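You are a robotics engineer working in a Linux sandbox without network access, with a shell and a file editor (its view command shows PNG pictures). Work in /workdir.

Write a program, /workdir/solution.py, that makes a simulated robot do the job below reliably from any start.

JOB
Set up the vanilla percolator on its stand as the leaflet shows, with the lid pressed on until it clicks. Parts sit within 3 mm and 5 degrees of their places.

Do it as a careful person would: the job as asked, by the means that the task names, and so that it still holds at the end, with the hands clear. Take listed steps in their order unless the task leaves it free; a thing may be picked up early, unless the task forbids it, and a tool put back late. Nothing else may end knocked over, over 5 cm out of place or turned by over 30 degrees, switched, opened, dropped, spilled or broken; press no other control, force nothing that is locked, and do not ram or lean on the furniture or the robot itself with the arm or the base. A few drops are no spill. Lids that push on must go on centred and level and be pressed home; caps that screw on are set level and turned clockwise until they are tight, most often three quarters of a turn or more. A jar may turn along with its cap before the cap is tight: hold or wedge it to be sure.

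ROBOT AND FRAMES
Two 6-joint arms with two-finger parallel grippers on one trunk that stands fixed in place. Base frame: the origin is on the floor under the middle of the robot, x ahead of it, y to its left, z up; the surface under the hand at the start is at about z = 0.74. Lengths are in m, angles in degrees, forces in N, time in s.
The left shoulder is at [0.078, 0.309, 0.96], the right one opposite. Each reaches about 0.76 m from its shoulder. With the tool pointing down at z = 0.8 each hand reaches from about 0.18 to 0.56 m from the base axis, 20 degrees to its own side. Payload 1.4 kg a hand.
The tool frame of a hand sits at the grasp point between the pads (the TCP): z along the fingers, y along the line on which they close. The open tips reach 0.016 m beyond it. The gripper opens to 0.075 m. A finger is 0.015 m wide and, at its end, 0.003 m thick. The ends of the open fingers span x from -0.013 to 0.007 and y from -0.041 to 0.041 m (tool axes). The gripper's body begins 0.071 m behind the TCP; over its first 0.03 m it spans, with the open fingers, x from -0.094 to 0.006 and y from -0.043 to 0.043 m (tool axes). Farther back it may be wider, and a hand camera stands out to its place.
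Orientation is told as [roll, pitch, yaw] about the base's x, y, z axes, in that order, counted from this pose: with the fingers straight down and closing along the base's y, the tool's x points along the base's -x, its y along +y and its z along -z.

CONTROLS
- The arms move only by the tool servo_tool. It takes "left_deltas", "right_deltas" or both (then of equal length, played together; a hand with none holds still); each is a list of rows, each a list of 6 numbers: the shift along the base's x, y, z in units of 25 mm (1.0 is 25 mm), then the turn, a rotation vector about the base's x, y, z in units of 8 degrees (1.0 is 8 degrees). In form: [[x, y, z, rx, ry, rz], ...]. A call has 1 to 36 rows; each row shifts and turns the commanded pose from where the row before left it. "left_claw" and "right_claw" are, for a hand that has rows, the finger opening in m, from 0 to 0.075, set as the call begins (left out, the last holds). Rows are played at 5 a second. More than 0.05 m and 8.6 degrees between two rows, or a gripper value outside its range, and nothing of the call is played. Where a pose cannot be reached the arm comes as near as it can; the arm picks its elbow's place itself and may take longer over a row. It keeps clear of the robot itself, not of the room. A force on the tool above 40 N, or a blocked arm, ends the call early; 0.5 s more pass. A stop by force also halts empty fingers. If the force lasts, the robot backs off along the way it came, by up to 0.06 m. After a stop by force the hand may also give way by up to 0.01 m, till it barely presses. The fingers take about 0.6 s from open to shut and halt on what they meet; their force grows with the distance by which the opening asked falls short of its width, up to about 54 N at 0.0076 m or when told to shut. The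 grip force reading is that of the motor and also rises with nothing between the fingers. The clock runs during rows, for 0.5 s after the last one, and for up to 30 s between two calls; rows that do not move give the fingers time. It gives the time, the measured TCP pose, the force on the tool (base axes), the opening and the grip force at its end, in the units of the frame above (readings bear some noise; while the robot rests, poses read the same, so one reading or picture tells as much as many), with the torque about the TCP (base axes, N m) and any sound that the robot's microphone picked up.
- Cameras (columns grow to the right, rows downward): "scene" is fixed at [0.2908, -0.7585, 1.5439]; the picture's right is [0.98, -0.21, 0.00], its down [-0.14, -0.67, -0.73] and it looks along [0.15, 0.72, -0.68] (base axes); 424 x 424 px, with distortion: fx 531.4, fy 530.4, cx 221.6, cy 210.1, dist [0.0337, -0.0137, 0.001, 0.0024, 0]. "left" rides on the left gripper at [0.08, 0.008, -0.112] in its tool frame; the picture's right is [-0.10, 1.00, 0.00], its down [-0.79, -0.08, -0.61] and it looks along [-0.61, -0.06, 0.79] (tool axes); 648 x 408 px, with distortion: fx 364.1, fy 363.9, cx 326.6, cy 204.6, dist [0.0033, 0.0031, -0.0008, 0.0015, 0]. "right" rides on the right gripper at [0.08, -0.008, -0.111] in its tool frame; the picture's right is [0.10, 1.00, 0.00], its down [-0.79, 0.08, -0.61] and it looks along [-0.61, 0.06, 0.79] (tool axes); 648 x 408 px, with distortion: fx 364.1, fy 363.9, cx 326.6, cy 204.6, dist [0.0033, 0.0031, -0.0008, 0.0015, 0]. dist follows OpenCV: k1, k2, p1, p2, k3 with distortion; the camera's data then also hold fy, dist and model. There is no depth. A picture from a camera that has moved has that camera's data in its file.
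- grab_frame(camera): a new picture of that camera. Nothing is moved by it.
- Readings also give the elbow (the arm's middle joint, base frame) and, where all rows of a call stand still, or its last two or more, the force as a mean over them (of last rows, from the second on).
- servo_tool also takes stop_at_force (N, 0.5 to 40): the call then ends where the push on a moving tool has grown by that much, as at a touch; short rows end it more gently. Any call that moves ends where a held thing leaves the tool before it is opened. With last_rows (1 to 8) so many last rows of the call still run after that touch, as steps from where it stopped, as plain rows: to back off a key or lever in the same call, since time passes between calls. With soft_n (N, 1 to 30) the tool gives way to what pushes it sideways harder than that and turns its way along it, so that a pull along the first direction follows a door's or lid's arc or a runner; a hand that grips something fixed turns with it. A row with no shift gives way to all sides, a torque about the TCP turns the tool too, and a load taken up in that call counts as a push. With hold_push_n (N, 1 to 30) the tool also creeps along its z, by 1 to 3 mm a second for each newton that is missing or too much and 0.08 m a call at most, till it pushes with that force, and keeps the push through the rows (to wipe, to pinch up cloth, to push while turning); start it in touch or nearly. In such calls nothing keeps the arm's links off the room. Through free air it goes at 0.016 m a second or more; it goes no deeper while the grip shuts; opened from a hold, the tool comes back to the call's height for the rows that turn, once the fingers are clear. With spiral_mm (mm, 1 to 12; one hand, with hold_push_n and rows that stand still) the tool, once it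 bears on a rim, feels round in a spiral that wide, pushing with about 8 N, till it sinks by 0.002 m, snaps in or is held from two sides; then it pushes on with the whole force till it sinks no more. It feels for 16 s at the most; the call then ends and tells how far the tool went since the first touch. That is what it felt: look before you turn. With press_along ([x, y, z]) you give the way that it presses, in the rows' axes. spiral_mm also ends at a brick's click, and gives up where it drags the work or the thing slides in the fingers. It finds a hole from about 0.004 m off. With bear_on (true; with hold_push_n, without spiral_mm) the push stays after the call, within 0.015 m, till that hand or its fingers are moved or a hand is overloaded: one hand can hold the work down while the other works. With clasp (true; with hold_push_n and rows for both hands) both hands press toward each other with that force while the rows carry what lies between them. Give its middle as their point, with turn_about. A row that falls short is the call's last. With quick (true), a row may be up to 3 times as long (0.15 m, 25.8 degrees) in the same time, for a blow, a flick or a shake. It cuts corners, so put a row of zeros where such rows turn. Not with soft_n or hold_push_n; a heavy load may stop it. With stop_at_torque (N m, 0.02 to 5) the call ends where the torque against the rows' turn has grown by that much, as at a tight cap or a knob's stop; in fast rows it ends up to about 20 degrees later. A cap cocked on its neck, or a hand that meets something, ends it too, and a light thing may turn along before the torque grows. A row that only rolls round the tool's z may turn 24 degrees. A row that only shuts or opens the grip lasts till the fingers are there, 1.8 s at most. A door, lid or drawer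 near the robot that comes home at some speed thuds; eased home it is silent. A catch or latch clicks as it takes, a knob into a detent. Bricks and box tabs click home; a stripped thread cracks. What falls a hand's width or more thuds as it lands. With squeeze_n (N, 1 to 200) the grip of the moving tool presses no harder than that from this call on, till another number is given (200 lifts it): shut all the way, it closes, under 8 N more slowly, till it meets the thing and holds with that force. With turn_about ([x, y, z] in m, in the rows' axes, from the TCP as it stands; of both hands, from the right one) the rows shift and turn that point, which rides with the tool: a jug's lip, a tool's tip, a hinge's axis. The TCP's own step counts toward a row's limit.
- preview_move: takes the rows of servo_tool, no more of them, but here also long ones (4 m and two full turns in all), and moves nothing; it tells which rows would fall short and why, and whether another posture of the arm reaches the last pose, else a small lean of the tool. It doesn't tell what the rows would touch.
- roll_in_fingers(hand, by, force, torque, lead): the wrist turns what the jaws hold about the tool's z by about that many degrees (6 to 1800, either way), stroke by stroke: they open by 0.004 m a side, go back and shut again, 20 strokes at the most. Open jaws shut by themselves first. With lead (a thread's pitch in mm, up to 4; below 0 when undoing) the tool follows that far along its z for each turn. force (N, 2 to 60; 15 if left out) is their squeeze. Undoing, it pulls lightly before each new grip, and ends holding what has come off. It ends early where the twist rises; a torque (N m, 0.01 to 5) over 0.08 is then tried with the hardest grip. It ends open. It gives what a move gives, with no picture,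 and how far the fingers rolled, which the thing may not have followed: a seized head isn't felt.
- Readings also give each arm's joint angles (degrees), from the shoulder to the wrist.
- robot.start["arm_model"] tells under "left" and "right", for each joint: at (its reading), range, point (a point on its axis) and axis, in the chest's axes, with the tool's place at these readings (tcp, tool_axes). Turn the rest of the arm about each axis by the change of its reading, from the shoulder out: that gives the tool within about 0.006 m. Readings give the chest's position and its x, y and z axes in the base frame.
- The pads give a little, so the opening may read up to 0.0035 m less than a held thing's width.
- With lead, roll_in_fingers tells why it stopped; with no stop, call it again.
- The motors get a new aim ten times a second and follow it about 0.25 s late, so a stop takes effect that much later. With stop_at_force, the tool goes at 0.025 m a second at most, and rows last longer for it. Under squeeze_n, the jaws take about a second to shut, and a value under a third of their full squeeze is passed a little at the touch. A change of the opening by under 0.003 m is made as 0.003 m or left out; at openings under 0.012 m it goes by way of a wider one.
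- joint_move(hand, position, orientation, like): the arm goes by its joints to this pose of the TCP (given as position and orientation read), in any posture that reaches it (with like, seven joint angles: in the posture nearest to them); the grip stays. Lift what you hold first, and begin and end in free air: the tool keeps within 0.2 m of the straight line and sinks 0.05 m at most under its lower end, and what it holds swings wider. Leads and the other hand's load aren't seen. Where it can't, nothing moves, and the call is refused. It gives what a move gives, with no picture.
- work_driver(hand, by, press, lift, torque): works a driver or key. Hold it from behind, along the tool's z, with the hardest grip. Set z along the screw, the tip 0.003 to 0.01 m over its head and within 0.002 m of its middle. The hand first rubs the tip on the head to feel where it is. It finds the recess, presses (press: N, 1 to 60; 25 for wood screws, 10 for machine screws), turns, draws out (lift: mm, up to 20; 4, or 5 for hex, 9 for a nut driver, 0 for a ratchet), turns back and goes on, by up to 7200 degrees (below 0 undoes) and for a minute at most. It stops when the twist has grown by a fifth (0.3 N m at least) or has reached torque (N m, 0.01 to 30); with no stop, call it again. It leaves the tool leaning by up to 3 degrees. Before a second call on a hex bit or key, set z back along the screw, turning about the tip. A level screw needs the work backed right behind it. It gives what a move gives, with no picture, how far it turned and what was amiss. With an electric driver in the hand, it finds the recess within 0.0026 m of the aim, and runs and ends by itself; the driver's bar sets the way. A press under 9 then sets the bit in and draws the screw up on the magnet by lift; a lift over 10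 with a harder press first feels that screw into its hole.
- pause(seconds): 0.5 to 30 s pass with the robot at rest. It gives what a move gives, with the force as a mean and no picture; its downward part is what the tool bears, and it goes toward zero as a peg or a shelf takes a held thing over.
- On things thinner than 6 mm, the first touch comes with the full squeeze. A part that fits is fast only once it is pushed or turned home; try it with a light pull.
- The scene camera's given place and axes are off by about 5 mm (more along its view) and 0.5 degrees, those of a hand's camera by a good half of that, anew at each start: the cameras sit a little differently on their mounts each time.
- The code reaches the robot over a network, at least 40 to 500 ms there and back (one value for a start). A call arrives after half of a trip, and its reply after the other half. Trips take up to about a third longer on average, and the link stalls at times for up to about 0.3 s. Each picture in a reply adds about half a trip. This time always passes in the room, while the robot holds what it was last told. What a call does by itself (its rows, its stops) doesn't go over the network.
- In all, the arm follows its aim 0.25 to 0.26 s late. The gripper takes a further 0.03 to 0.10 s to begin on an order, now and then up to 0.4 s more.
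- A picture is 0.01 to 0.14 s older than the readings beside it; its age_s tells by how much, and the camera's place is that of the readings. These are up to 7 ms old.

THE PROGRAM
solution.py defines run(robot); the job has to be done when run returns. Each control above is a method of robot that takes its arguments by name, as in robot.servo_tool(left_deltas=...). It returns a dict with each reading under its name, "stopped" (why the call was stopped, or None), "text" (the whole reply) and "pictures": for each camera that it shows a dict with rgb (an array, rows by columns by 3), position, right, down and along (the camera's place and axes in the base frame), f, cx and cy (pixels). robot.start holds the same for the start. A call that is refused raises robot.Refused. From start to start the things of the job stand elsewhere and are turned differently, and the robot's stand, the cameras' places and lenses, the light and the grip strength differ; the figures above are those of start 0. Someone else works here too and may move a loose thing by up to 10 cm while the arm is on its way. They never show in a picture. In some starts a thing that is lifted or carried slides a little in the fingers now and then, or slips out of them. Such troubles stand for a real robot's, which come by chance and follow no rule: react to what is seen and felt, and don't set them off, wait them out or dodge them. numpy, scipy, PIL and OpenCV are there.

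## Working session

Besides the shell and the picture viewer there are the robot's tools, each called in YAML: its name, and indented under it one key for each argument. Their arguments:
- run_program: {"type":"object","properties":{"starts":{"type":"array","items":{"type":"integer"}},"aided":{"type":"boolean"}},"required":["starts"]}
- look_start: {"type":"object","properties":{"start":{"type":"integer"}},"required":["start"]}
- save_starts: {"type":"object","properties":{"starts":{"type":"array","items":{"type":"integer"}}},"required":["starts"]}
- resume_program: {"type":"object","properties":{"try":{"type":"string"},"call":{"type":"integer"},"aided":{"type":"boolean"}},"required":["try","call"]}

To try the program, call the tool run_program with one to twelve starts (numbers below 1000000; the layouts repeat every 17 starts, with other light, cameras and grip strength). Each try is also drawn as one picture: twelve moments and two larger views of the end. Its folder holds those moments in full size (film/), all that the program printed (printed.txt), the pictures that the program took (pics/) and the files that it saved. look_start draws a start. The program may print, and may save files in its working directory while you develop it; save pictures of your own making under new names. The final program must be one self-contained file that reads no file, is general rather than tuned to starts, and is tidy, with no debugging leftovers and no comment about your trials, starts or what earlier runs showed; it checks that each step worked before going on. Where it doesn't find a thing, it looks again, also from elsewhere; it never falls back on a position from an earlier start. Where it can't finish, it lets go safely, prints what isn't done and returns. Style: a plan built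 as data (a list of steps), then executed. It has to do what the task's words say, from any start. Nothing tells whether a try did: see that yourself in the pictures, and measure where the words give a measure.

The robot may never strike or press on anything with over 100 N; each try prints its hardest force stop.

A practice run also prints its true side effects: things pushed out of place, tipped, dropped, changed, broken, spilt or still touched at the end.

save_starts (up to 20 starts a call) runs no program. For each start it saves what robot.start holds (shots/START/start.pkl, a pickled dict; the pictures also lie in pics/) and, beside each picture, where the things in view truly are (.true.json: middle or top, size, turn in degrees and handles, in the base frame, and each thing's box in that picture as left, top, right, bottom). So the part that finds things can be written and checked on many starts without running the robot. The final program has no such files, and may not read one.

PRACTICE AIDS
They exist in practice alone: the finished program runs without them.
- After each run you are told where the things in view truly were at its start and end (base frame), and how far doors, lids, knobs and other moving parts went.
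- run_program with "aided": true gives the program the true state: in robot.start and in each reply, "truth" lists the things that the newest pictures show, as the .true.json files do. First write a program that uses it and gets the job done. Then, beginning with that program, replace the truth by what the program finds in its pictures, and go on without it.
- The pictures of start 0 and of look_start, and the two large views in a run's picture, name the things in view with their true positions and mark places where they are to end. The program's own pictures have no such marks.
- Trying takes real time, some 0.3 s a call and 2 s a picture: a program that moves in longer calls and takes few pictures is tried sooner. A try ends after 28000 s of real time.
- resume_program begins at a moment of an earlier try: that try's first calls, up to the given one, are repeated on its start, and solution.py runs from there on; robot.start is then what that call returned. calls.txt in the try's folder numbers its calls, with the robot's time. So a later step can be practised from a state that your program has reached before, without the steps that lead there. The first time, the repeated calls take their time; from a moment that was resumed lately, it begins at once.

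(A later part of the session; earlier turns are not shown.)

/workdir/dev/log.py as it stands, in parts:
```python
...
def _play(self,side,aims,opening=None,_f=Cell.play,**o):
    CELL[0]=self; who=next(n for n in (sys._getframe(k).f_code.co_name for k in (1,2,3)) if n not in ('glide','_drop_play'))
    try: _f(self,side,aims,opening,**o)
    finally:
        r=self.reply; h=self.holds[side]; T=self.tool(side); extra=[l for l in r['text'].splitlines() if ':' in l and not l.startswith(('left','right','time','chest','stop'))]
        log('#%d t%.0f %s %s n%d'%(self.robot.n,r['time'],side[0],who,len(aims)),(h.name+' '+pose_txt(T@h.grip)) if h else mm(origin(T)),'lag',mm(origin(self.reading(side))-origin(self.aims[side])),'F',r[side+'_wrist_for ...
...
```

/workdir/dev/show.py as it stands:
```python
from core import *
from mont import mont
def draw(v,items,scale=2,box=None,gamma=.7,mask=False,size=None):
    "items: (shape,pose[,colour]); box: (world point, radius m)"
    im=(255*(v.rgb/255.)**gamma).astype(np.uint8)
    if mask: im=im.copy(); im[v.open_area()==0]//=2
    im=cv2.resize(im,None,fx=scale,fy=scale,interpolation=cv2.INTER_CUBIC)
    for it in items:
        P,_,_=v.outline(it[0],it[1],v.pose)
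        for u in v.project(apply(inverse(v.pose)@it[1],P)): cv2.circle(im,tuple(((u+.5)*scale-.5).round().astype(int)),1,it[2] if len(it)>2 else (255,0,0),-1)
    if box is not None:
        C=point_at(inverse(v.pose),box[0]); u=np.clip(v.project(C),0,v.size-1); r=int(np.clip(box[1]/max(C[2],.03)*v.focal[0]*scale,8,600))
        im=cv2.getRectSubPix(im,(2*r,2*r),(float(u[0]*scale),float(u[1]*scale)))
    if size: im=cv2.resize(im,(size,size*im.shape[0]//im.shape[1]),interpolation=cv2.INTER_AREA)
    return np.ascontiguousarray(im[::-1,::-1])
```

```bash
cd /workdir
f(){ awk "/FORCED DROP $2/{f=1} f" runs/028_start$1/log.txt | grep -v "$4" | sed -e "s/{'.*//" | cut -c1-170 | head -$3; }
echo "## 145"; f 145 body 14 xxxx; echo "## 157"; f 157 beaker 24 " travel n"; echo "## 148"; f 148 body 60 " travel n\| settle n"
```

```text
## 145
FORCED DROP body [-150.6 274.4  22.8] tilt 8.3
#133 t256 r <genexpr> n3 [-131.7 247.9  99.1] lag [-0.0 -0.2 -5.4] F [2.4, 2.2, -0.5] w59.9 
#134 t258 r <genexpr> n3 [-131.7 248.0 103.8] lag [-0.0 -0.2 -0.7] F [-1.2, 0.7, -0.4] w0.0 
TROUBLE the body was dropped
PRINT Trying to hang the body in the plate: the body was dropped.
#135 t265 r <genexpr> n30 [-210.2 -240.0 212.2] lag [3.1 1.2 0.2] F [1.6, -0.2, 0.4] w0.0 
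#136 t268 l <genexpr> n9 [-201.4 290.1 153.5] lag [-0.1 0.7 1.2] F [-0.7, -0.4, -0.6] w75.1 
#138 t273 l <genexpr> n21 [-171.0 191.6 131.6] lag [ 0.8 -0.3 -0.1] F [-1.5, 0.7, -0.2] w75.1 
  #139 recall body q0.24 m[35 72]/[191 252] [-154.2 274.5  37.3] tilt 21.5 moved [-3.7 0.1 14.5] 13.3deg ERR [ 208.5 -195.1  59.8] truetilt 86
identify 2 missing ['body'] hints ['[-42. 694. 20.]'] 
#140 t280 l <genexpr> n25 [-112.2 670.1 144.1] lag [ 0.0 -0.7 0.7] F [-0.8, -1.5, -0.6] w75.1 
#142 t284 l <genexpr> n18 [-37.3 620.3 144.3] lag [0.1 0.3 0.9] F [1.3, 1.9, 0.3] w75.1 
  #143 recall body q0.36 m[82]/[220] [-158.5 266.6  43.4] tilt 20.8 moved [-7.9 -7.8 20.5] 16.5deg ERR [ 192.5 -198.6  66.1] truetilt 86
identify 3 missing ['body'] hints ['[ 16. 389. 24.]'] 
## 157
FORCED DROP beaker [-108.7 162.1 116.1] tilt 2.4
#51 t118 l <genexpr> n3 [-112.2 166.0 209.6] lag [-1.1 -0.0 -3.5] F [-0.6, 0.8, -2.6] w51.3  heard: thud
#52 t122 l <genexpr> n3 [-111.5 165.0 212.0] lag [-0.4 -1.0 -1.1] F [-0.5, -0.4, -0.2] w0.0 
TROUBLE the beaker was dropped
PRINT Trying to stand the beaker in the ring: the beaker was dropped.
#53 t124 l <genexpr> n10 [-158.1 186.6 157.6] lag [0.1 0.2 1.5] F [0.0, 0.0, 0.3] w74.5 
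#55 t130 l <genexpr> n21 [-154.1  84.6 138.0] lag [0.5 0.4 2.4] F [-0.3, 0.0, -0.2] w74.5 
  #56 recall beaker q0.41 m[89 31]/[156 127] [-121.6 163.9 125.1] tilt 32.3 moved [-12.9  1.7  9.1] 29.9deg ERR [283.2 104.4 132.6] truetilt 91
  #56 recall beaker q0.31 m[28 44]/[ 90 137] [-2.0 0.7 16.3] tilt 3.6 moved [-2.0 0.7 -0.0] 3.6deg ERR [386.3 -59.6 28.0] truetilt 91
identify 2 missing ['beaker'] hints ['[-166. 630.  20.]'] 
#57 t138 l <genexpr> n29 [-211.5 596.9 156.4] lag [ 0.4 -0.4 0.1] F [1.7, 0.8, 0.7] w74.5 
#59 t144 l <genexpr> n26 [-120.3 599.6 158.2] lag [-1.4 -0.7 1.9] F [-1.6, -0.1, 0.0] w74.5 
  #60 recall beaker q0.38 m[63]/[156] [-105.8 157.4 109.4] tilt 24.0 moved [ 3.0 -4.8 -6.7] 24.8deg ERR [280.2 107.9 118.8] truetilt 91
  #60 recall beaker q0.25 m[25]/[89] [-0.6 0.6 16.4] tilt 0.7 moved [-0.6 0.6 0.1] 0.7deg ERR [389.2 -59.1 28.2] truetilt 91
identify 3 missing ['beaker'] hints ['[-180. 242.  24.]'] 
#61 t152 l <genexpr> n31 [-211.9 422.8 212.3] lag [-0.6 0.8 0.3] F [3.3, 1.3, 1.3] w74.5 
#62 t155 r <genexpr> n13 [-130.0 -51.4 200.8] lag [-2.0 -1.2 -0.3] F [-1.6, -1.5, 0.3] w74.9 
#64 t158 r <genexpr> n8 [-174.0 -111.1 174.7] lag [0.6 1.1 1.4] F [-2.0, -0.2, -0.1] w74.9 
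#66 t161 r <genexpr> n12 [-168.4 -298.8 172.8] lag [ 0.4 2.0 -0.5] F [-0.8, -0.1, -0.8] w74.9 
#68 t164 r <genexpr> n8 [-114.1 -217.1 174.5] lag [ 0.1 0.3 -1.0] F [-1.2, 0.4, -0.7] w74.9 
#70 t167 r <genexpr> n9 [ -40.3 -294.8 164.1] lag [-1.3 3.0 0.1] F [-3.4, 1.7, -1.2] w74.9 
#72 t170 r <genexpr> n13 [-13.5 -87.8 152.2] lag [-0.3 0.0 0.9] F [-1.9, -0.5, -0.3] w74.9 
#74 t174 r <genexpr> n15 [-206.3 -237.1 212.0] lag [ 3.6 0.8 -0.1] F [0.8, 0.6, -0.1] w74.9 
#75 t179 l <genexpr> n21 [-105.8  81.4 200.9] lag [-1.0 1.1 2.1] F [-1.4, 1.7, -0.9] w74.5 
## 148
FORCED DROP body [-126.8 226.3  70.9] tilt 2.8
#123 t264 r <genexpr> n3 [-140.4 211.9 166.2] lag [-0.1 0.5 -2.2] F [3.0, 1.6, 0.2] w59.8 
#124 t268 r <genexpr> n3 [-141.5 210.8 166.6] lag [-1.2 -0.6 -1.9] F [0.7, 0.8, 0.6] w0.0 
TROUBLE the body was dropped
PRINT Trying to hang the body in the plate: the body was dropped.
#125 t273 r <genexpr> n24 [-208.5 -189.4 212.6] lag [0.8 0.2 0.6] F [1.5, 0.2, 1.4] w0.0 
#126 t277 l <genexpr> n15 [-180.2 254.9 153.0] lag [0.6 3.0 0.6] F [-2.4, 2.4, -0.5] w75.1 
#128 t283 l <genexpr> n21 [-169.8 149.1 132.9] lag [2.5 2.3 2.1] F [-0.8, 1.2, -0.3] w75.1 
  #129 recall body q0.23 m[31 78]/[211 244] [-124.7 228.3  72.3] tilt 2.1 moved [2.1 2.0 1.4] 2.0deg ERR [ 46.7 -20.2 94.8] truetilt 53
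identify 2 missing [] hints [] 
===== hang the body in the plate
move body left a82 cost 0.5
-- take
#130 t287 l <genexpr> n8 [-197.6 215.5 127.9] lag [ 1.3 1.6 -0.8] F [0.4, -2.1, -0.6] w75.1 
  #131 sight_rest body q0.60 m[117]/[186] [-202.7 228.2  -2.9] tilt 54.4 moved [-0.6 -0.1 1.3] 0.2deg ERR [-1.3 -0.7 1.0] truetilt 53
#132 t290 l <genexpr> n8 [-188.7 237.1  65.4] lag [2.6 0.1 3.1] F [0.4, -0.2, 1.0] w75.1 
  #133 sight_rest body q0.58 m[120]/[195] [-201.9 228.7  -4.7] tilt 53.5 moved [ 0.8 0.5 -1.7] 1.0deg ERR [-0.8 -0.5 -0.1] truetilt 53
#134 t293 l <genexpr> n7 [-176.4 244.5  36.0] lag [ 2.1 -1.3 2.7] F [-0.7, 0.1, 0.8] w75.1 
#135 t294 l <genexpr> n3 [-177.2 247.0  33.2] lag [2.8 0.2 2.2] F [0.3, -1.2, 1.6] w75.1 
#136 t296 l <genexpr> n3 [-178.2 245.9  33.3] lag [2.6 0.0 2.3] F [-0.2, -0.3, 1.0] w75.1 
  #137 sight_rest body q0.65 m[131]/[192] [-201.3 228.8  -5.0] tilt 53.4 moved [ 0.6 0.0 -0.5] 0.3deg ERR [-0.3 -0.3 -0.4] truetilt 53
#138 t298 l <genexpr> n3 [-173.8 248.9  21.8] lag [ 1.4 -0.8 3.0] F [-0.4, 1.5, 1.5] w75.1 
#139 t300 l <genexpr> n4 [-173.5 248.9  21.6] lag [ 1.7 -0.8 2.8] F [-1.1, 0.7, 1.3] w51.7 
#140 t303 l <genexpr> n10 body [-206.3 233.1  25.4] tilt 53.7 lag [-1.8 3.6 -5.9] F [-0.3, 1.2, -1.7] w51.7 
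  #141 sight_load body q0.58 m[106]/[174] [-206.4 233.6  24.4] tilt 53.7 moved [ 0.0 0.7 -0.9] 0.2deg ERR [ 0.3 -0.1 -0.2] truetilt 54
#143 t315 l <genexpr> n46 body [ -0.7  5.8 108.3] tilt 2.4 lag [ 2.0  3.8 -10.3] F [1.1, 0.1, 0.2] w51.5 
#144 t316 l <genexpr> n3 body [ -0.4  2.0 110.7] tilt 1.0 lag [ 1.8  4.9 -13.4] F [-1.2, 1.3, -1.5] w51.5 
#145 t321 r <genexpr> n21 [ -24.1 -118.4 189.1] lag [-1.5 -1.9 0.9] F [-1.1, 0.3, -0.4] w75.1 
  #147 views plate q0.87 m[ 27 154]/[ 27 170] [-0.4 0.1 86.0] tilt 0.1 moved [ 0.1 0.1 -0.1] 0.4deg ERR [-0.5 0.1 0.1] truetilt 0
  #147 sight_load body q0.63 m[ 82 169]/[164 223] [ 1.5 -1.2 113.0] tilt 0.9 moved [ 2.0 -3.0 2.3] 1.6deg ERR [-0.2 -1.3 -0.4] truetilt 1
#148 t324 l <genexpr> n3 body [ 0.6  0.5 104.4] tilt 0.5 lag [ 2.2  3.7 -10.4] F [-3.2, 2.6, 0.9] w51.5 
#149 t325 l <genexpr> n3 body [-0.9 0.4 95.8] tilt 0.7 lag [ 0.8  3.3 -10.2] F [0.4, -0.7, -0.2] w51.5 
#150 t327 l <genexpr> n3 body [-0.9 0.5 87.7] tilt 0.8 lag [ 0.7  3.5 -10.5] F [1.6, -0.1, -0.5] w51.5 
#151 t328 l <genexpr> n3 body [-0.6 1.5 78.0] tilt 1.0 lag [ 0.9  4.4 -12.4] F [-3.8, 3.2, 0.8] w51.5 
  #153 views plate q0.80 m[119  99]/[146 118] [-0.7 0.2 85.8] tilt 0.3 moved [-0.2 0.2 -0.3] 0.7deg ERR [ 0.3 0.2 -0.0] truetilt 0
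  #153 sight_load body q0.62 m[ 73 141]/[129 207] [-0.9 0.8 77.7] tilt 0.3 moved [-0.7 -0.4 -0.5] 1.1deg ERR [ 0.2 -0.0 0.3] truetilt 0
#154 t331 l <genexpr> n3 body [-0.7 0.2 71.6] tilt 0.3 lag [ 0.6  3.9 -10.1] F [0.2, -0.2, 0.4] w51.5 
#155 t332 l <genexpr> n3 body [ 0.8 -1.8 71.0] tilt 0.4 lag [ 1.3 2.7 -4.0] F [-4.2, 4.9, 2.2] w51.5 
#156 t334 l <genexpr> n3 body [ 0.6 -1.5 71.5] tilt 0.7 lag [ 2.4 0.8 -2.6] F [0.7, -0.9, 0.4] w51.5 
#157 t335 l <genexpr> n3 body [ 0.2 0.0 71.8] tilt 1.3 lag [ 3.2 0.4 -1.4] F [1.9, -2.0, -1.3] w51.5 
#158 t336 l <genexpr> n3 body [-0.1 -0.3 71.0] tilt 1.3 lag [ 3.3 1.4 -1.5] F [-2.7, 3.1, 0.9] w51.5 
#159 t338 l <genexpr> n3 body [ 0.3 1.1 71.3] tilt 1.6 lag [ 2.9 0.4 -0.3] F [1.2, -1.8, 0.1] w51.5 
#160 t339 l <genexpr> n3 body [-1.7 -0.8 71.4] tilt 1.6 lag [4.7 1.3 0.5] F [3.1, -2.2, -0.2] w51.5 
#161 t341 l <genexpr> n3 body [ 0.1 -0.2 71.1] tilt 1.6 lag [0.7 1.7 1.0] F [-1.5, 1.1, 0.7] w51.5 
#162 t344 l <genexpr> n15 body [ -3.1  4.8 105.4] tilt 0.5 lag [ 1.2  3.1 -20.9] F [-0.8, 1.9, -1.0] w51.5 
  #164 views plate q0.83 m[ 47 145]/[ 59 163] [-0.6 0.1 86.0] tilt 0.3 moved [-0.1 0.1 -0.1] 0.7deg ERR [-0.6 0.1 0.2] truetilt 0
  #164 sight_load body q0.66 m[ 92 167]/[163 222] [ -3.8  4.0 105.6] tilt 0.4 moved [-0.7 -0.7 0.2] 0.1deg ERR [-0.1 -0.9 0.2] truetilt 0
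#165 t347 l <genexpr> n3 body [ -5.9  4.7 101.7] tilt 0.7 lag [ -1.1  3.2 -13.8] F [-1.4, 1.5, -1.9] w51.5 
#166 t348 l <genexpr> n3 body [ -2.2  2.7 105.1] tilt 0.4 lag [ -1.6  4.8 -13.6] F [-2.3, 1.3, -1.6] w51.5 
#167 t350 l <genexpr> n3 body [ 0.3  0.4 106.2] tilt 0.2 lag [ -0.5  4.6 -12.4] F [-1.2, 1.0, -0.8] w51.5 
#168 t351 l <genexpr> n3 body [ 0.9 -0.2 97.6] tilt 0.3 lag [ 0.3  3.9 -13.1] F [-0.5, 1.7, -0.9] w51.5 
#169 t353 l <genexpr> n4 body [ 1.0 -0.7 90.1] tilt 0.2 lag [ 0.9  3.5 -11.1] F [-1.0, 2.6, 0.4] w51.5 
#170 t354 l <genexpr> n3 body [ 0.2 -0.4 80.0] tilt 0.2 lag [ 0.9  3.4 -11.7] F [-0.3, 0.4, -1.2] w51.3 
  #172 views plate q0.78 m[117 101]/[147 122] [-0.5 0.4 85.8] tilt 0.3 moved [-0.0 0.5 -0.3] 0.7deg ERR [-0.5 0.4 -0.1] truetilt 0
  #172 sight_load body q0.65 m[ 81 144]/[131 207] [ 2.2 0.9 79.9] tilt 0.7 moved [ 1.8 1.3 -0.2] 0.5deg ERR [-0.4 -0.1 -0.5] truetilt 1
#173 t357 l <genexpr> n3 body [-1.5 1.3 75.7] tilt 0.6 lag [ 1.4  4.5 -15.8] F [0.4, -0.5, -1.7] w51.3 
#174 t358 l <genexpr> n3 body [-1.7 0.7 76.2] tilt 0.5 lag [ 0.6  4.5 -19.3] F [1.0, -0.1, -2.9] w51.3 
#175 t360 l <genexpr> n3 body [-1.2 0.2 78.3] tilt 0.1 lag [ 0.0  4.4 -20.7] F [0.3, 0.1, -1.2] w51.3 
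#176 t361 l <genexpr> n3 body [-0.3 -0.3 78.6] tilt 0.4 lag [ 0.5  4.5 -11.9] F [-0.3, -0.6, -0.4] w51.3 
#177 t362 l <genexpr> n3 body [-1.1 -0.2 77.4] tilt 0.4 lag [ -0.1  3.7 -12.3] F [0.2, 0.0, -0.5] w51.3 
```

View /workdir/runs/028_start145/film.png

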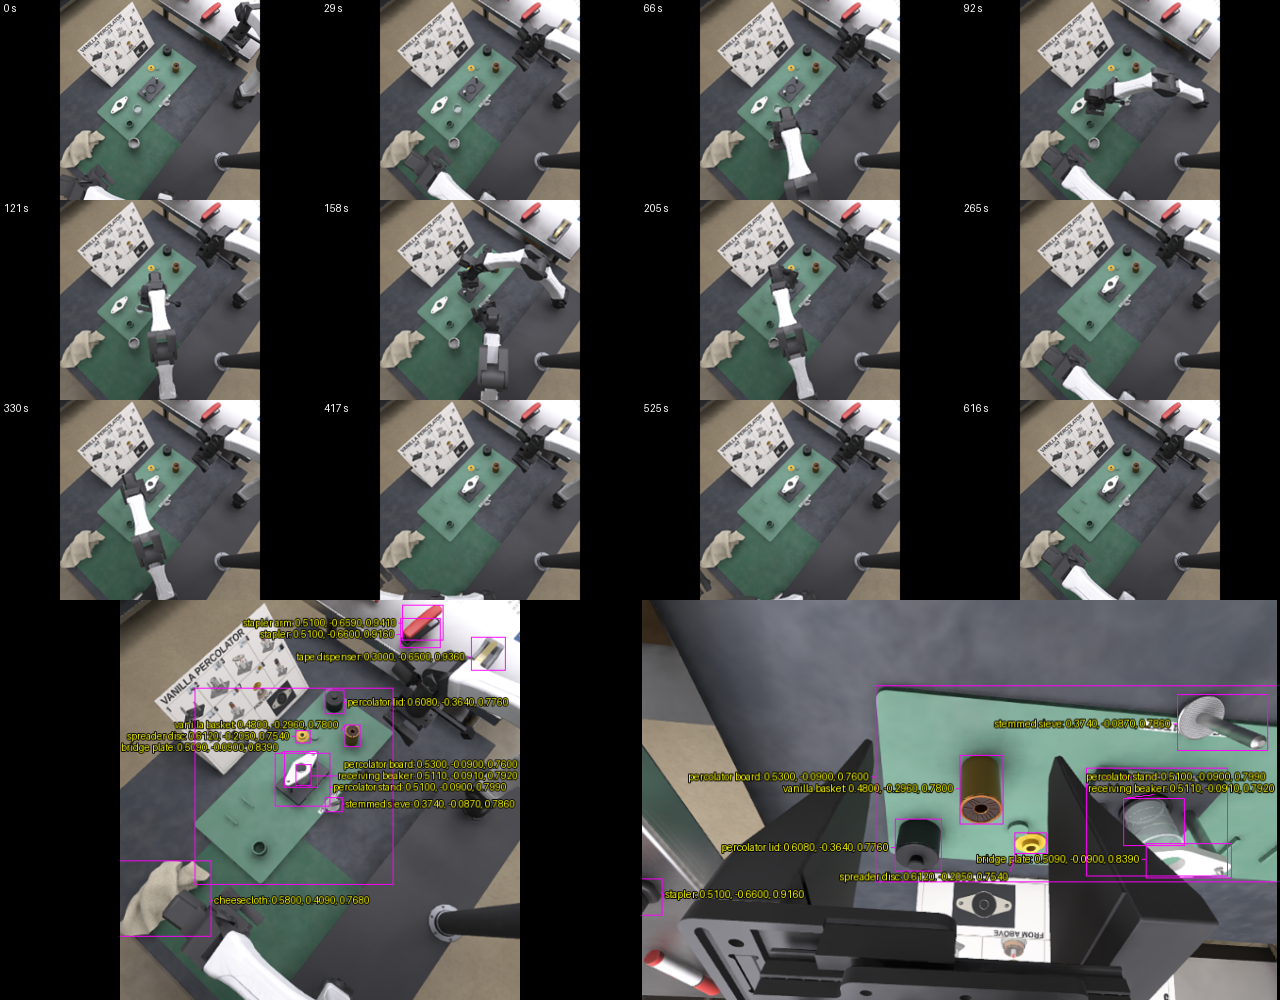

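View /workdir/runs/028_start157/film.png

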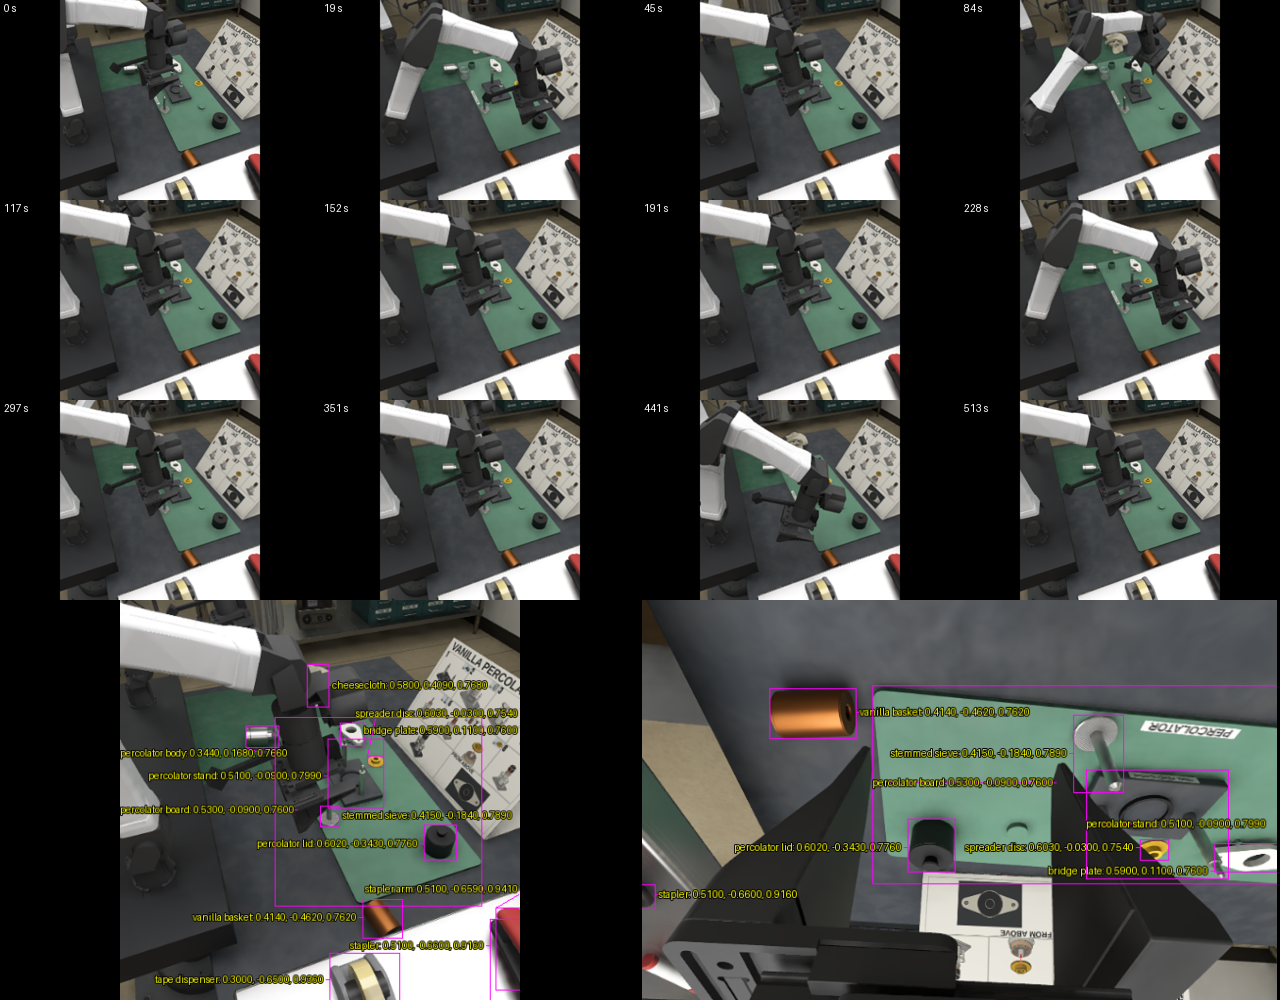

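```bash
cd /workdir; sed -i "s/who=next(n for n in (sys._getframe(k).f_code.co_name for k in (1,2,3)) if n not in ('glide','_drop_play'))/who=next(n for n in (sys._getframe(1).f_code.co_name,sys._getframe(2).f_code.co_name,sys._getframe(3).f_code.co_name) if n not in ('glide','_drop_play'))/" dev/log.py
for s in 148 136 138 142 143 145 149 150; do echo "## $s"; awk '/FORCED DROP beaker/{f=1} /===== put the bridge/{f=0} f' runs/028_start$s/log.txt | grep -E "FORCED|sight_rest|move |RELAY|TROUBLE" | cut -c1-150 | awk 'NR<=4 || /RELAY|TROUBLE|move /{print} {l=$0} END{print l}'; done; ls runs/028_start148/pics | head -5;  ls runs/028_start148/pics | wc -l
```

```text
## 148
FORCED DROP beaker [-122.2 123.8  70.7] tilt 14.2
TROUBLE the beaker was dropped
move beaker right a60 cost -0.2
  #47 sight_rest beaker q0.51 m[85]/[156] [-220.3 149.0  15.9] tilt 90.6 moved [-0.7 0.5 0.9] 0.5deg ERR [-1.0 0.8 -0.3] truetilt 90
  #75 sight_rest beaker q0.56 m[89 59]/[139 113] [ 0.7 0.1 16.3] tilt 0.4 moved [-0.7 -0.2 0.0] 0.9deg ERR [0.8 0.1 0.1] truetilt 180
## 136
FORCED DROP beaker [-56.0 159.7 98.7] tilt 0.8
TROUBLE the beaker was dropped
move beaker right a52 cost -0.6
  #47 sight_rest beaker q0.58 m[96]/[156] [-79.4 167.4 24.3] tilt 90.8 moved [ 0.3 -0.3 -0.6] 0.6deg ERR [-0.5 -0.8 0.9] truetilt 91
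  #74 sight_rest beaker q0.60 m[83 70]/[139 104] [ 0.4 -0.7 16.8] tilt 1.9 moved [ 0.4 -0.3 0.5] 1.8deg ERR [-0.4 -0.4 0.6] truetilt 0
## 138
FORCED DROP beaker [-133.8  89.3 111.0] tilt 1.0
TROUBLE the beaker was dropped
move beaker None
RELAY beaker left cost 2.4 to [-247.8  40.0  16.3] tilt 90.0
move beaker left a68 cost -0.4
TROUBLE the disc has been moved
move beaker left a68 cost -0.4
  #195 sight_rest beaker q0.52 m[61 75]/[134 116] [-0.3 0.7 16.7] tilt 0.9 moved [0.3 0.8 0.4] 1.2deg ERR [ 0.5 -0.7 0.5] truetilt 0
## 142
FORCED DROP beaker [-68.0 161.2 54.2] tilt 1.6
TROUBLE the beaker was dropped
move beaker right a30 cost 0.6
  #52 sight_rest beaker q0.70 m[117]/[156] [-70.9 163.0  0.8] tilt 0.0 moved [-0.2 -0.6 0.8] 0.4deg ERR [ 0.1 -0.0 0.6] truetilt 0
  #85 sight_rest beaker q0.71 m[ 93 109]/[142 134] [-0.2 -0.8 16.9] tilt 0.3 moved [ 0.0 -0.8 0.6] 0.9deg ERR [-0.1 0.1 0.7] truetilt 0
## 143
FORCED DROP beaker [ 22.3 321.1 96.5] tilt 18.8
TROUBLE the beaker was dropped
move beaker left a52 cost -0.5
  #118 sight_rest beaker q0.59 m[98]/[156] [ 4.7 383.3 17.5] tilt 90.1 moved [ 1.2 0.5 -0.3] 0.6deg ERR [0.0 0.3 1.4] truetilt 90
  #149 sight_rest beaker q0.58 m[77 69]/[131 109] [ 1.2 -1.5 16.9] tilt 1.2 moved [-1.3 -0.2 0.6] 0.3deg ERR [-0.3 -0.2 0.7] truetilt 0
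## 145
FORCED DROP beaker [-38.0 144.4 37.6] tilt 0.5
TROUBLE the beaker was dropped
move beaker right a30 cost 0.2
  #55 sight_rest beaker q0.65 m[108]/[156] [-38.6 144.6 -0.1] tilt 1.0 moved [ 0.2 1.2 -0.3] 1.3deg ERR [ 0.2 0.1 -0.3] truetilt 0
  #84 sight_rest beaker q0.69 m[ 87 110]/[142 134] [ 0.3 -0.5 16.8] tilt 0.5 moved [-0.3 -1.1 0.5] 0.5deg ERR [-0.5 0.3 0.6] truetilt 0
## 149
FORCED DROP beaker [-57.2 326.0 110.1] tilt 15.3
TROUBLE the beaker was dropped
move beaker left a30 cost 0.1
  #48 sight_rest beaker q0.82 m[137]/[156] [-63.9 347.5 -7.5] tilt 0.2 moved [-0.3 -0.2 0.2] 0.3deg ERR [-0.8 0.5 0.3] truetilt 0
  #82 sight_rest beaker q0.68 m[98 92]/[143 129] [ 1.0 -0.5 15.9] tilt 1.6 moved [ 1.1 -0.0 -0.4] 1.4deg ERR [ 0.3 0.8 -0.3] truetilt 0
## 150
FORCED DROP beaker [-85.7 170.2 82.6] tilt 0.9
TROUBLE the beaker was dropped
move beaker left a60 cost 0.5
  #85 sight_rest beaker q0.64 m[107]/[156] [-154.0 161.7  16.9] tilt 90.2 moved [0.5 0.4 0.7] 0.6deg ERR [-0.1 0.8 0.8] truetilt 90
  #156 sight_rest beaker q0.60 m[64 62]/[ 96 106] [ 0.0 -0.8 16.8] tilt 0.6 moved [-1.0 -0.4 0.5] 0.4deg ERR [ 0.2 -0.5 0.6] truetilt 0
000_left.json
000_left.png
000_right.json
000_right.png
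000_scene.json
322
```

```bash
cd /workdir/dev; export OMP_NUM_THREADS=1 OPENBLAS_NUM_THREADS=1; cat fitv.py; sed -n 120,242p ../src/e_vision.py
```

```text
"""fitv.py RUN n1 n2 ... : draws the logged fits whose call number is given -> /tmp/fit.png"""
import sys,pickle; sys.path.insert(0,'/workdir/dev')
from show import *
def fits(run):
    f=open(f'/workdir/runs/{run}/fits.pkl','rb')
    while True:
        try: yield pickle.load(f)
        except EOFError: return
def shape_of(k): return SHAPES[k] if k in SHAPES else FIXTURES if k=='FIXTURES' else hand_shape(k)
def view_of(d):
    v=View.__new__(View); v.__dict__.update(d); v.rgb=cv2.imdecode(d['rgb'],1); v.hand=(hand_shape(d['hand'][0]),d['hand'][1]); v.blockers=[(shape_of(k),p) for k,p in d['blockers']]; return v
if __name__=='__main__':
    ims=[]; want=[a.split(':') for a in sys.argv[2:]]
    for n,who,name,pose,cams,views in fits(sys.argv[1]):
        if any(int(w[0])==n and (len(w)==1 or w[1]==name) for w in want):
            for d,cam in zip(views,cams):
                v=view_of(d); print(n,who,name,v.side,'doubt mm/deg',(np.sqrt(np.diag(v.doubt))/np.r_[[MM]*3,[DEG]*3]).round(2),'cam',(origin(v.pose)*1e3).round(),'moved',(twist_between(v.pose,cam)/np.r_[[MM]*3,[DEG]*3]).round(1))
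                v.pose=cam
                ims.append(draw(v,[(RIG,WORLD,(0,255,0)),(SHAPES[name],pose)],scale=1))
    rows=[np.hstack(ims[i:i+2]+[np.zeros_like(ims[0])]*(len(ims[i:i+2])==1)) for i in range(0,len(ims),2)]
    cv2.imwrite('/tmp/fit.png',np.vstack(rows)[...,::-1])
        x, y = x / z, y / z
        way = np.rint(np.arctan2(x * dz - dx, dy - y * dz) * (DIRECTIONS / math.pi)).astype(np.int32) % DIRECTIONS
        column, row = (np.clip(value * float(focal / 2) + float(centre / 2 + 0.25), 0, count - 1).astype(np.int32)
                       for value, focal, centre, count in zip((x, y), self.focal, self.centre, maps.shape[:0:-1]))
        return maps[way, row, column].mean(1) / 100

    def in_sight(self, shape, pose, camera, points):
        """Which points of a shape are in the picture and not behind something else."""
        shown = self.shows(apply(inverse(camera) @ pose, points))
        for solid, place in self.blockers:
            if solid is not shape and shown.any():
                back = inverse(place)
                shown[shown] = ~solid.hides(apply(back @ pose, points[shown]), point_at(back, origin(camera)))
        return shown

    def outline(self, shape, pose, camera):
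        """The edge points of a shape that this view shows from the given camera pose, and their number in all."""
        points, directions = shape.edges(point_at(inverse(pose), origin(camera)))
        shown = self.in_sight(shape, pose, camera, points)
        return points[shown], directions[shown], len(points)

    def nearest_edges(self, pixels, normals, width):
        """For each pixel, the offset of the likeliest edge along its normal, and how clear that edge is."""
        reach = int(2.5 * width + 3)
        offsets = np.arange(-reach, reach + 0.1, 0.5)
        profile = 0
        for side in (-1.5, 0, 1.5):
            track = (pixels + side * normals[:, ::-1] * [-1, 1])[:, None] + offsets[:, None] * normals[:, None]
            profile = profile + cv2.remap(self.smooth(), track.astype(np.float32), None, cv2.INTER_CUBIC,
                                          borderMode=cv2.BORDER_REPLICATE) / 3
        slope = length(profile[:, 2:] - profile[:, :-2]) / (profile.mean((1, 2))[:, None] + DARK)
        before, here, after, offsets = slope[:, :-2], slope[:, 1:-1], slope[:, 2:], offsets[2:-2]
        peak = (here > before) & (here >= after)
        best = np.arange(len(pixels)), (peak * here / (here + 2 * FAINT)
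                                        * np.exp(-0.5 * (offsets / width) ** 2)).argmax(1)
        before, here, after = before[best], here[best], after[best]
        offset = offsets[best[1]] + peak[best] * 0.25 * (before - after) / np.minimum(before - 2 * here + after, -1e-9)
        return offset, peak[best] * here ** 2 / (here ** 2 + FAINT ** 2)


@dataclass
class Fit:
    """A shape's pose as the views show it."""
    pose: np.ndarray
    doubt: np.ndarray
    cameras: list
    knowledge: list  # per view, what its edges alone tell about the camera's pose
    matched: np.ndarray  # per view, the edge points that were found in the picture
    shown: np.ndarray  # per view, the edge points that ought to be there
    cover: np.ndarray  # per view, the share of the shape's edges that is in sight
    surprise: float  # the squared distance from the expected pose, in standard deviations
    views: list

    @property
    def quality(self):
        return self.matched.sum() / (self.shown.sum() + 10)


def align(shapes, expected, doubt, views, widths, start=None):
    """Moves a shape, and the cameras within their own doubt, till its edges lie on those in the views."""
    shapes = shapes if isinstance(shapes, list) else [shapes] * len(views)
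    pose, cameras = start or (expected, [view.pose for view in views])
    priors = [np.linalg.inv(cov + spread(1e-3, 1e-4)) for cov in [doubt] + [view.doubt for view in views]]
    count, last_width = len(views), None
    prior = np.zeros((6 * count + 6,) * 2)
    for index, block in enumerate(priors):
        prior[6 * index:6 * index + 6, 6 * index:6 * index + 6] = block
    for width in widths:
        if width != last_width:
            outlines = [view.outline(shape, pose, camera) for shape, view, camera in zip(shapes, views, cameras)]
        last_width, rows, offsets, weights, owners = width, [np.zeros((0, len(prior)))], [[]], [[]], [[]]
        for index, (view, camera, (points, directions, _)) in enumerate(zip(views, cameras, outlines)):
            if len(points) == 0:
                continue
            seen = inverse(camera) @ pose
            places = apply(seen, points)
            pixels = view.project(places)
            normals = unit(view.project(apply(seen, points + 0.1 * MM * directions)) - pixels)[:, ::-1] * [1, -1]
            offset, weight = view.nearest_edges(pixels, normals, width)
            pull = np.c_[normals, -dot(normals, places[:, :2]) / places[:, 2]] * view.focal[0] / places[:, 2:]
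            own = pull @ seen[:3, :3]
            row = np.zeros((len(points), len(prior)))
            row[:, :6] = np.c_[own, np.cross(points, own)]
            row[:, 6 * index + 6:6 * index + 12] = -np.c_[pull, np.cross(places, pull)]
            rows.append(row), offsets.append(offset), weights.append(weight), owners.append([index] * len(points))
        rows, offsets, weights, owners = (np.concatenate(items) for items in (rows, offsets, weights, owners))
        strayed = np.concatenate([twist_between(expected, pose)]
                                 + [twist_between(view.pose, camera) for view, camera in zip(views, cameras)])
        step = np.zeros(len(prior))
        for _ in range(4):
            trust = weights / (1 + ((offsets - rows @ step) / (0.8 * width)) ** 2) ** 2 / max(width, 1) ** 2
            known = rows.T @ (rows * trust[:, None])
            step = np.linalg.solve(known + prior, rows.T @ (trust * offsets) - prior @ strayed)
        pose = nudged(pose, step[:6])
        cameras = [nudged(camera, step[6 * index + 6:6 * index + 12]) for index, camera in enumerate(cameras)]
    hits = weights * np.exp(-0.5 * ((offsets - rows @ step) / 0.9) ** 2)
    return Fit(pose, np.linalg.inv(known + prior)[:6, :6], cameras,
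               [known[6 * index + 6:6 * index + 12, 6 * index + 6:6 * index + 12] for index in range(count)],
               np.array([hits[owners == index].sum() for index in range(count)]),
               np.array([len(points) for points, _, _ in outlines]),
               np.array([len(points) / max(total, 1) for points, _, total in outlines]),
               float((strayed + step) @ prior @ (strayed + step)), views)


def likely_twists(doubt, judge, reaches, count, keep, seed=0):
    """The few twists within a covariance that a judge likes best, found from coarse to fine."""
    random = np.random.default_rng(seed)
    values, vectors = np.linalg.eigh(doubt)
    root = vectors * np.sqrt(np.maximum(values, 0))
    trials, jitter = random.normal(size=(2 * count, 6)), 0.5
    trials[0] = 0
    for reach in reaches:
        merit = judge(trials @ root.T, reach) - 0.002 * dot(trials, trials)
        ranked = trials[np.argsort(-merit)]
        best = ranked[:count // 25]
        blend = random.choice(best, count) - random.choice(best, count)
        bred = random.choice(best, count) + jitter * (0.6 * blend + 0.25 * random.normal(size=(count, 6)))
        trials, jitter = np.vstack([best, bred]), 0.8 * jitter
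    chosen = [ranked[0]]
    for trial in ranked[1:count // 10]:
        if len(chosen) < keep and length(trial - np.array(chosen)).min() > 1:
            chosen.append(trial)
    return np.array(chosen) @ root.T
```

```bash
cd /workdir; ls; ls src dev; wc -l src/*.py
```

```text
build.py
dev
pics
runs
shots
solution.py
src
start0
tab.py
dev:
__pycache__
base.py
calib.py
core.py
data.py
ed.py
edge0.py
errm.py
errm2.py
errs.py
fing.py
fing2.py
fitv.py
kin.py
lg.sh
lint.py
log.py
mkcells.py
mont.py
rec.py
replay.py
scan.py
sfm.py
shapes.py
show.py
src_026
state.py
stiff.py
stiff2.py
t1.py
t10.py
t11.py
t12.py
t13.py
t14.py
t15.py
t16.py
t17.py
t18.py
t19.py
t2.py
t20.py
t21.py
t22.py
t23.py
t24.py
t25.py
t26.py
t27.py
t28.py
t29.py
t3.py
t30.py
t31.py
t32.py
t33.py
t34.py
t35.py
t36.py
t37.py
t38.py
t39.py
t39b.py
t4.py
t40.py
t41.py
t5.py
t6.py
t7.py
t8.py
t9.py
txt.py
x1.py
x2.py
x3.py
x4.py
x5.py
x6.py
x7.py
x8.py
x9.py
zoom.py

src:
a_geom.py
b_chain.py
c_shapes.py
d_models.py
e_vision.py
f2_find.py
f_calib.py
g_cell.py
h_search.py
i_plan.py
j_work.py
k_run.py
   133 src/a_geom.py
    58 src/b_chain.py
   181 src/c_shapes.py
    98 src/d_models.py
   242 src/e_vision.py
   205 src/f2_find.py
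   154 src/f_calib.py
   378 src/g_cell.py
   190 src/h_search.py
   275 src/i_plan.py
   279 src/j_work.py
   170 src/k_run.py
  2363 total
```

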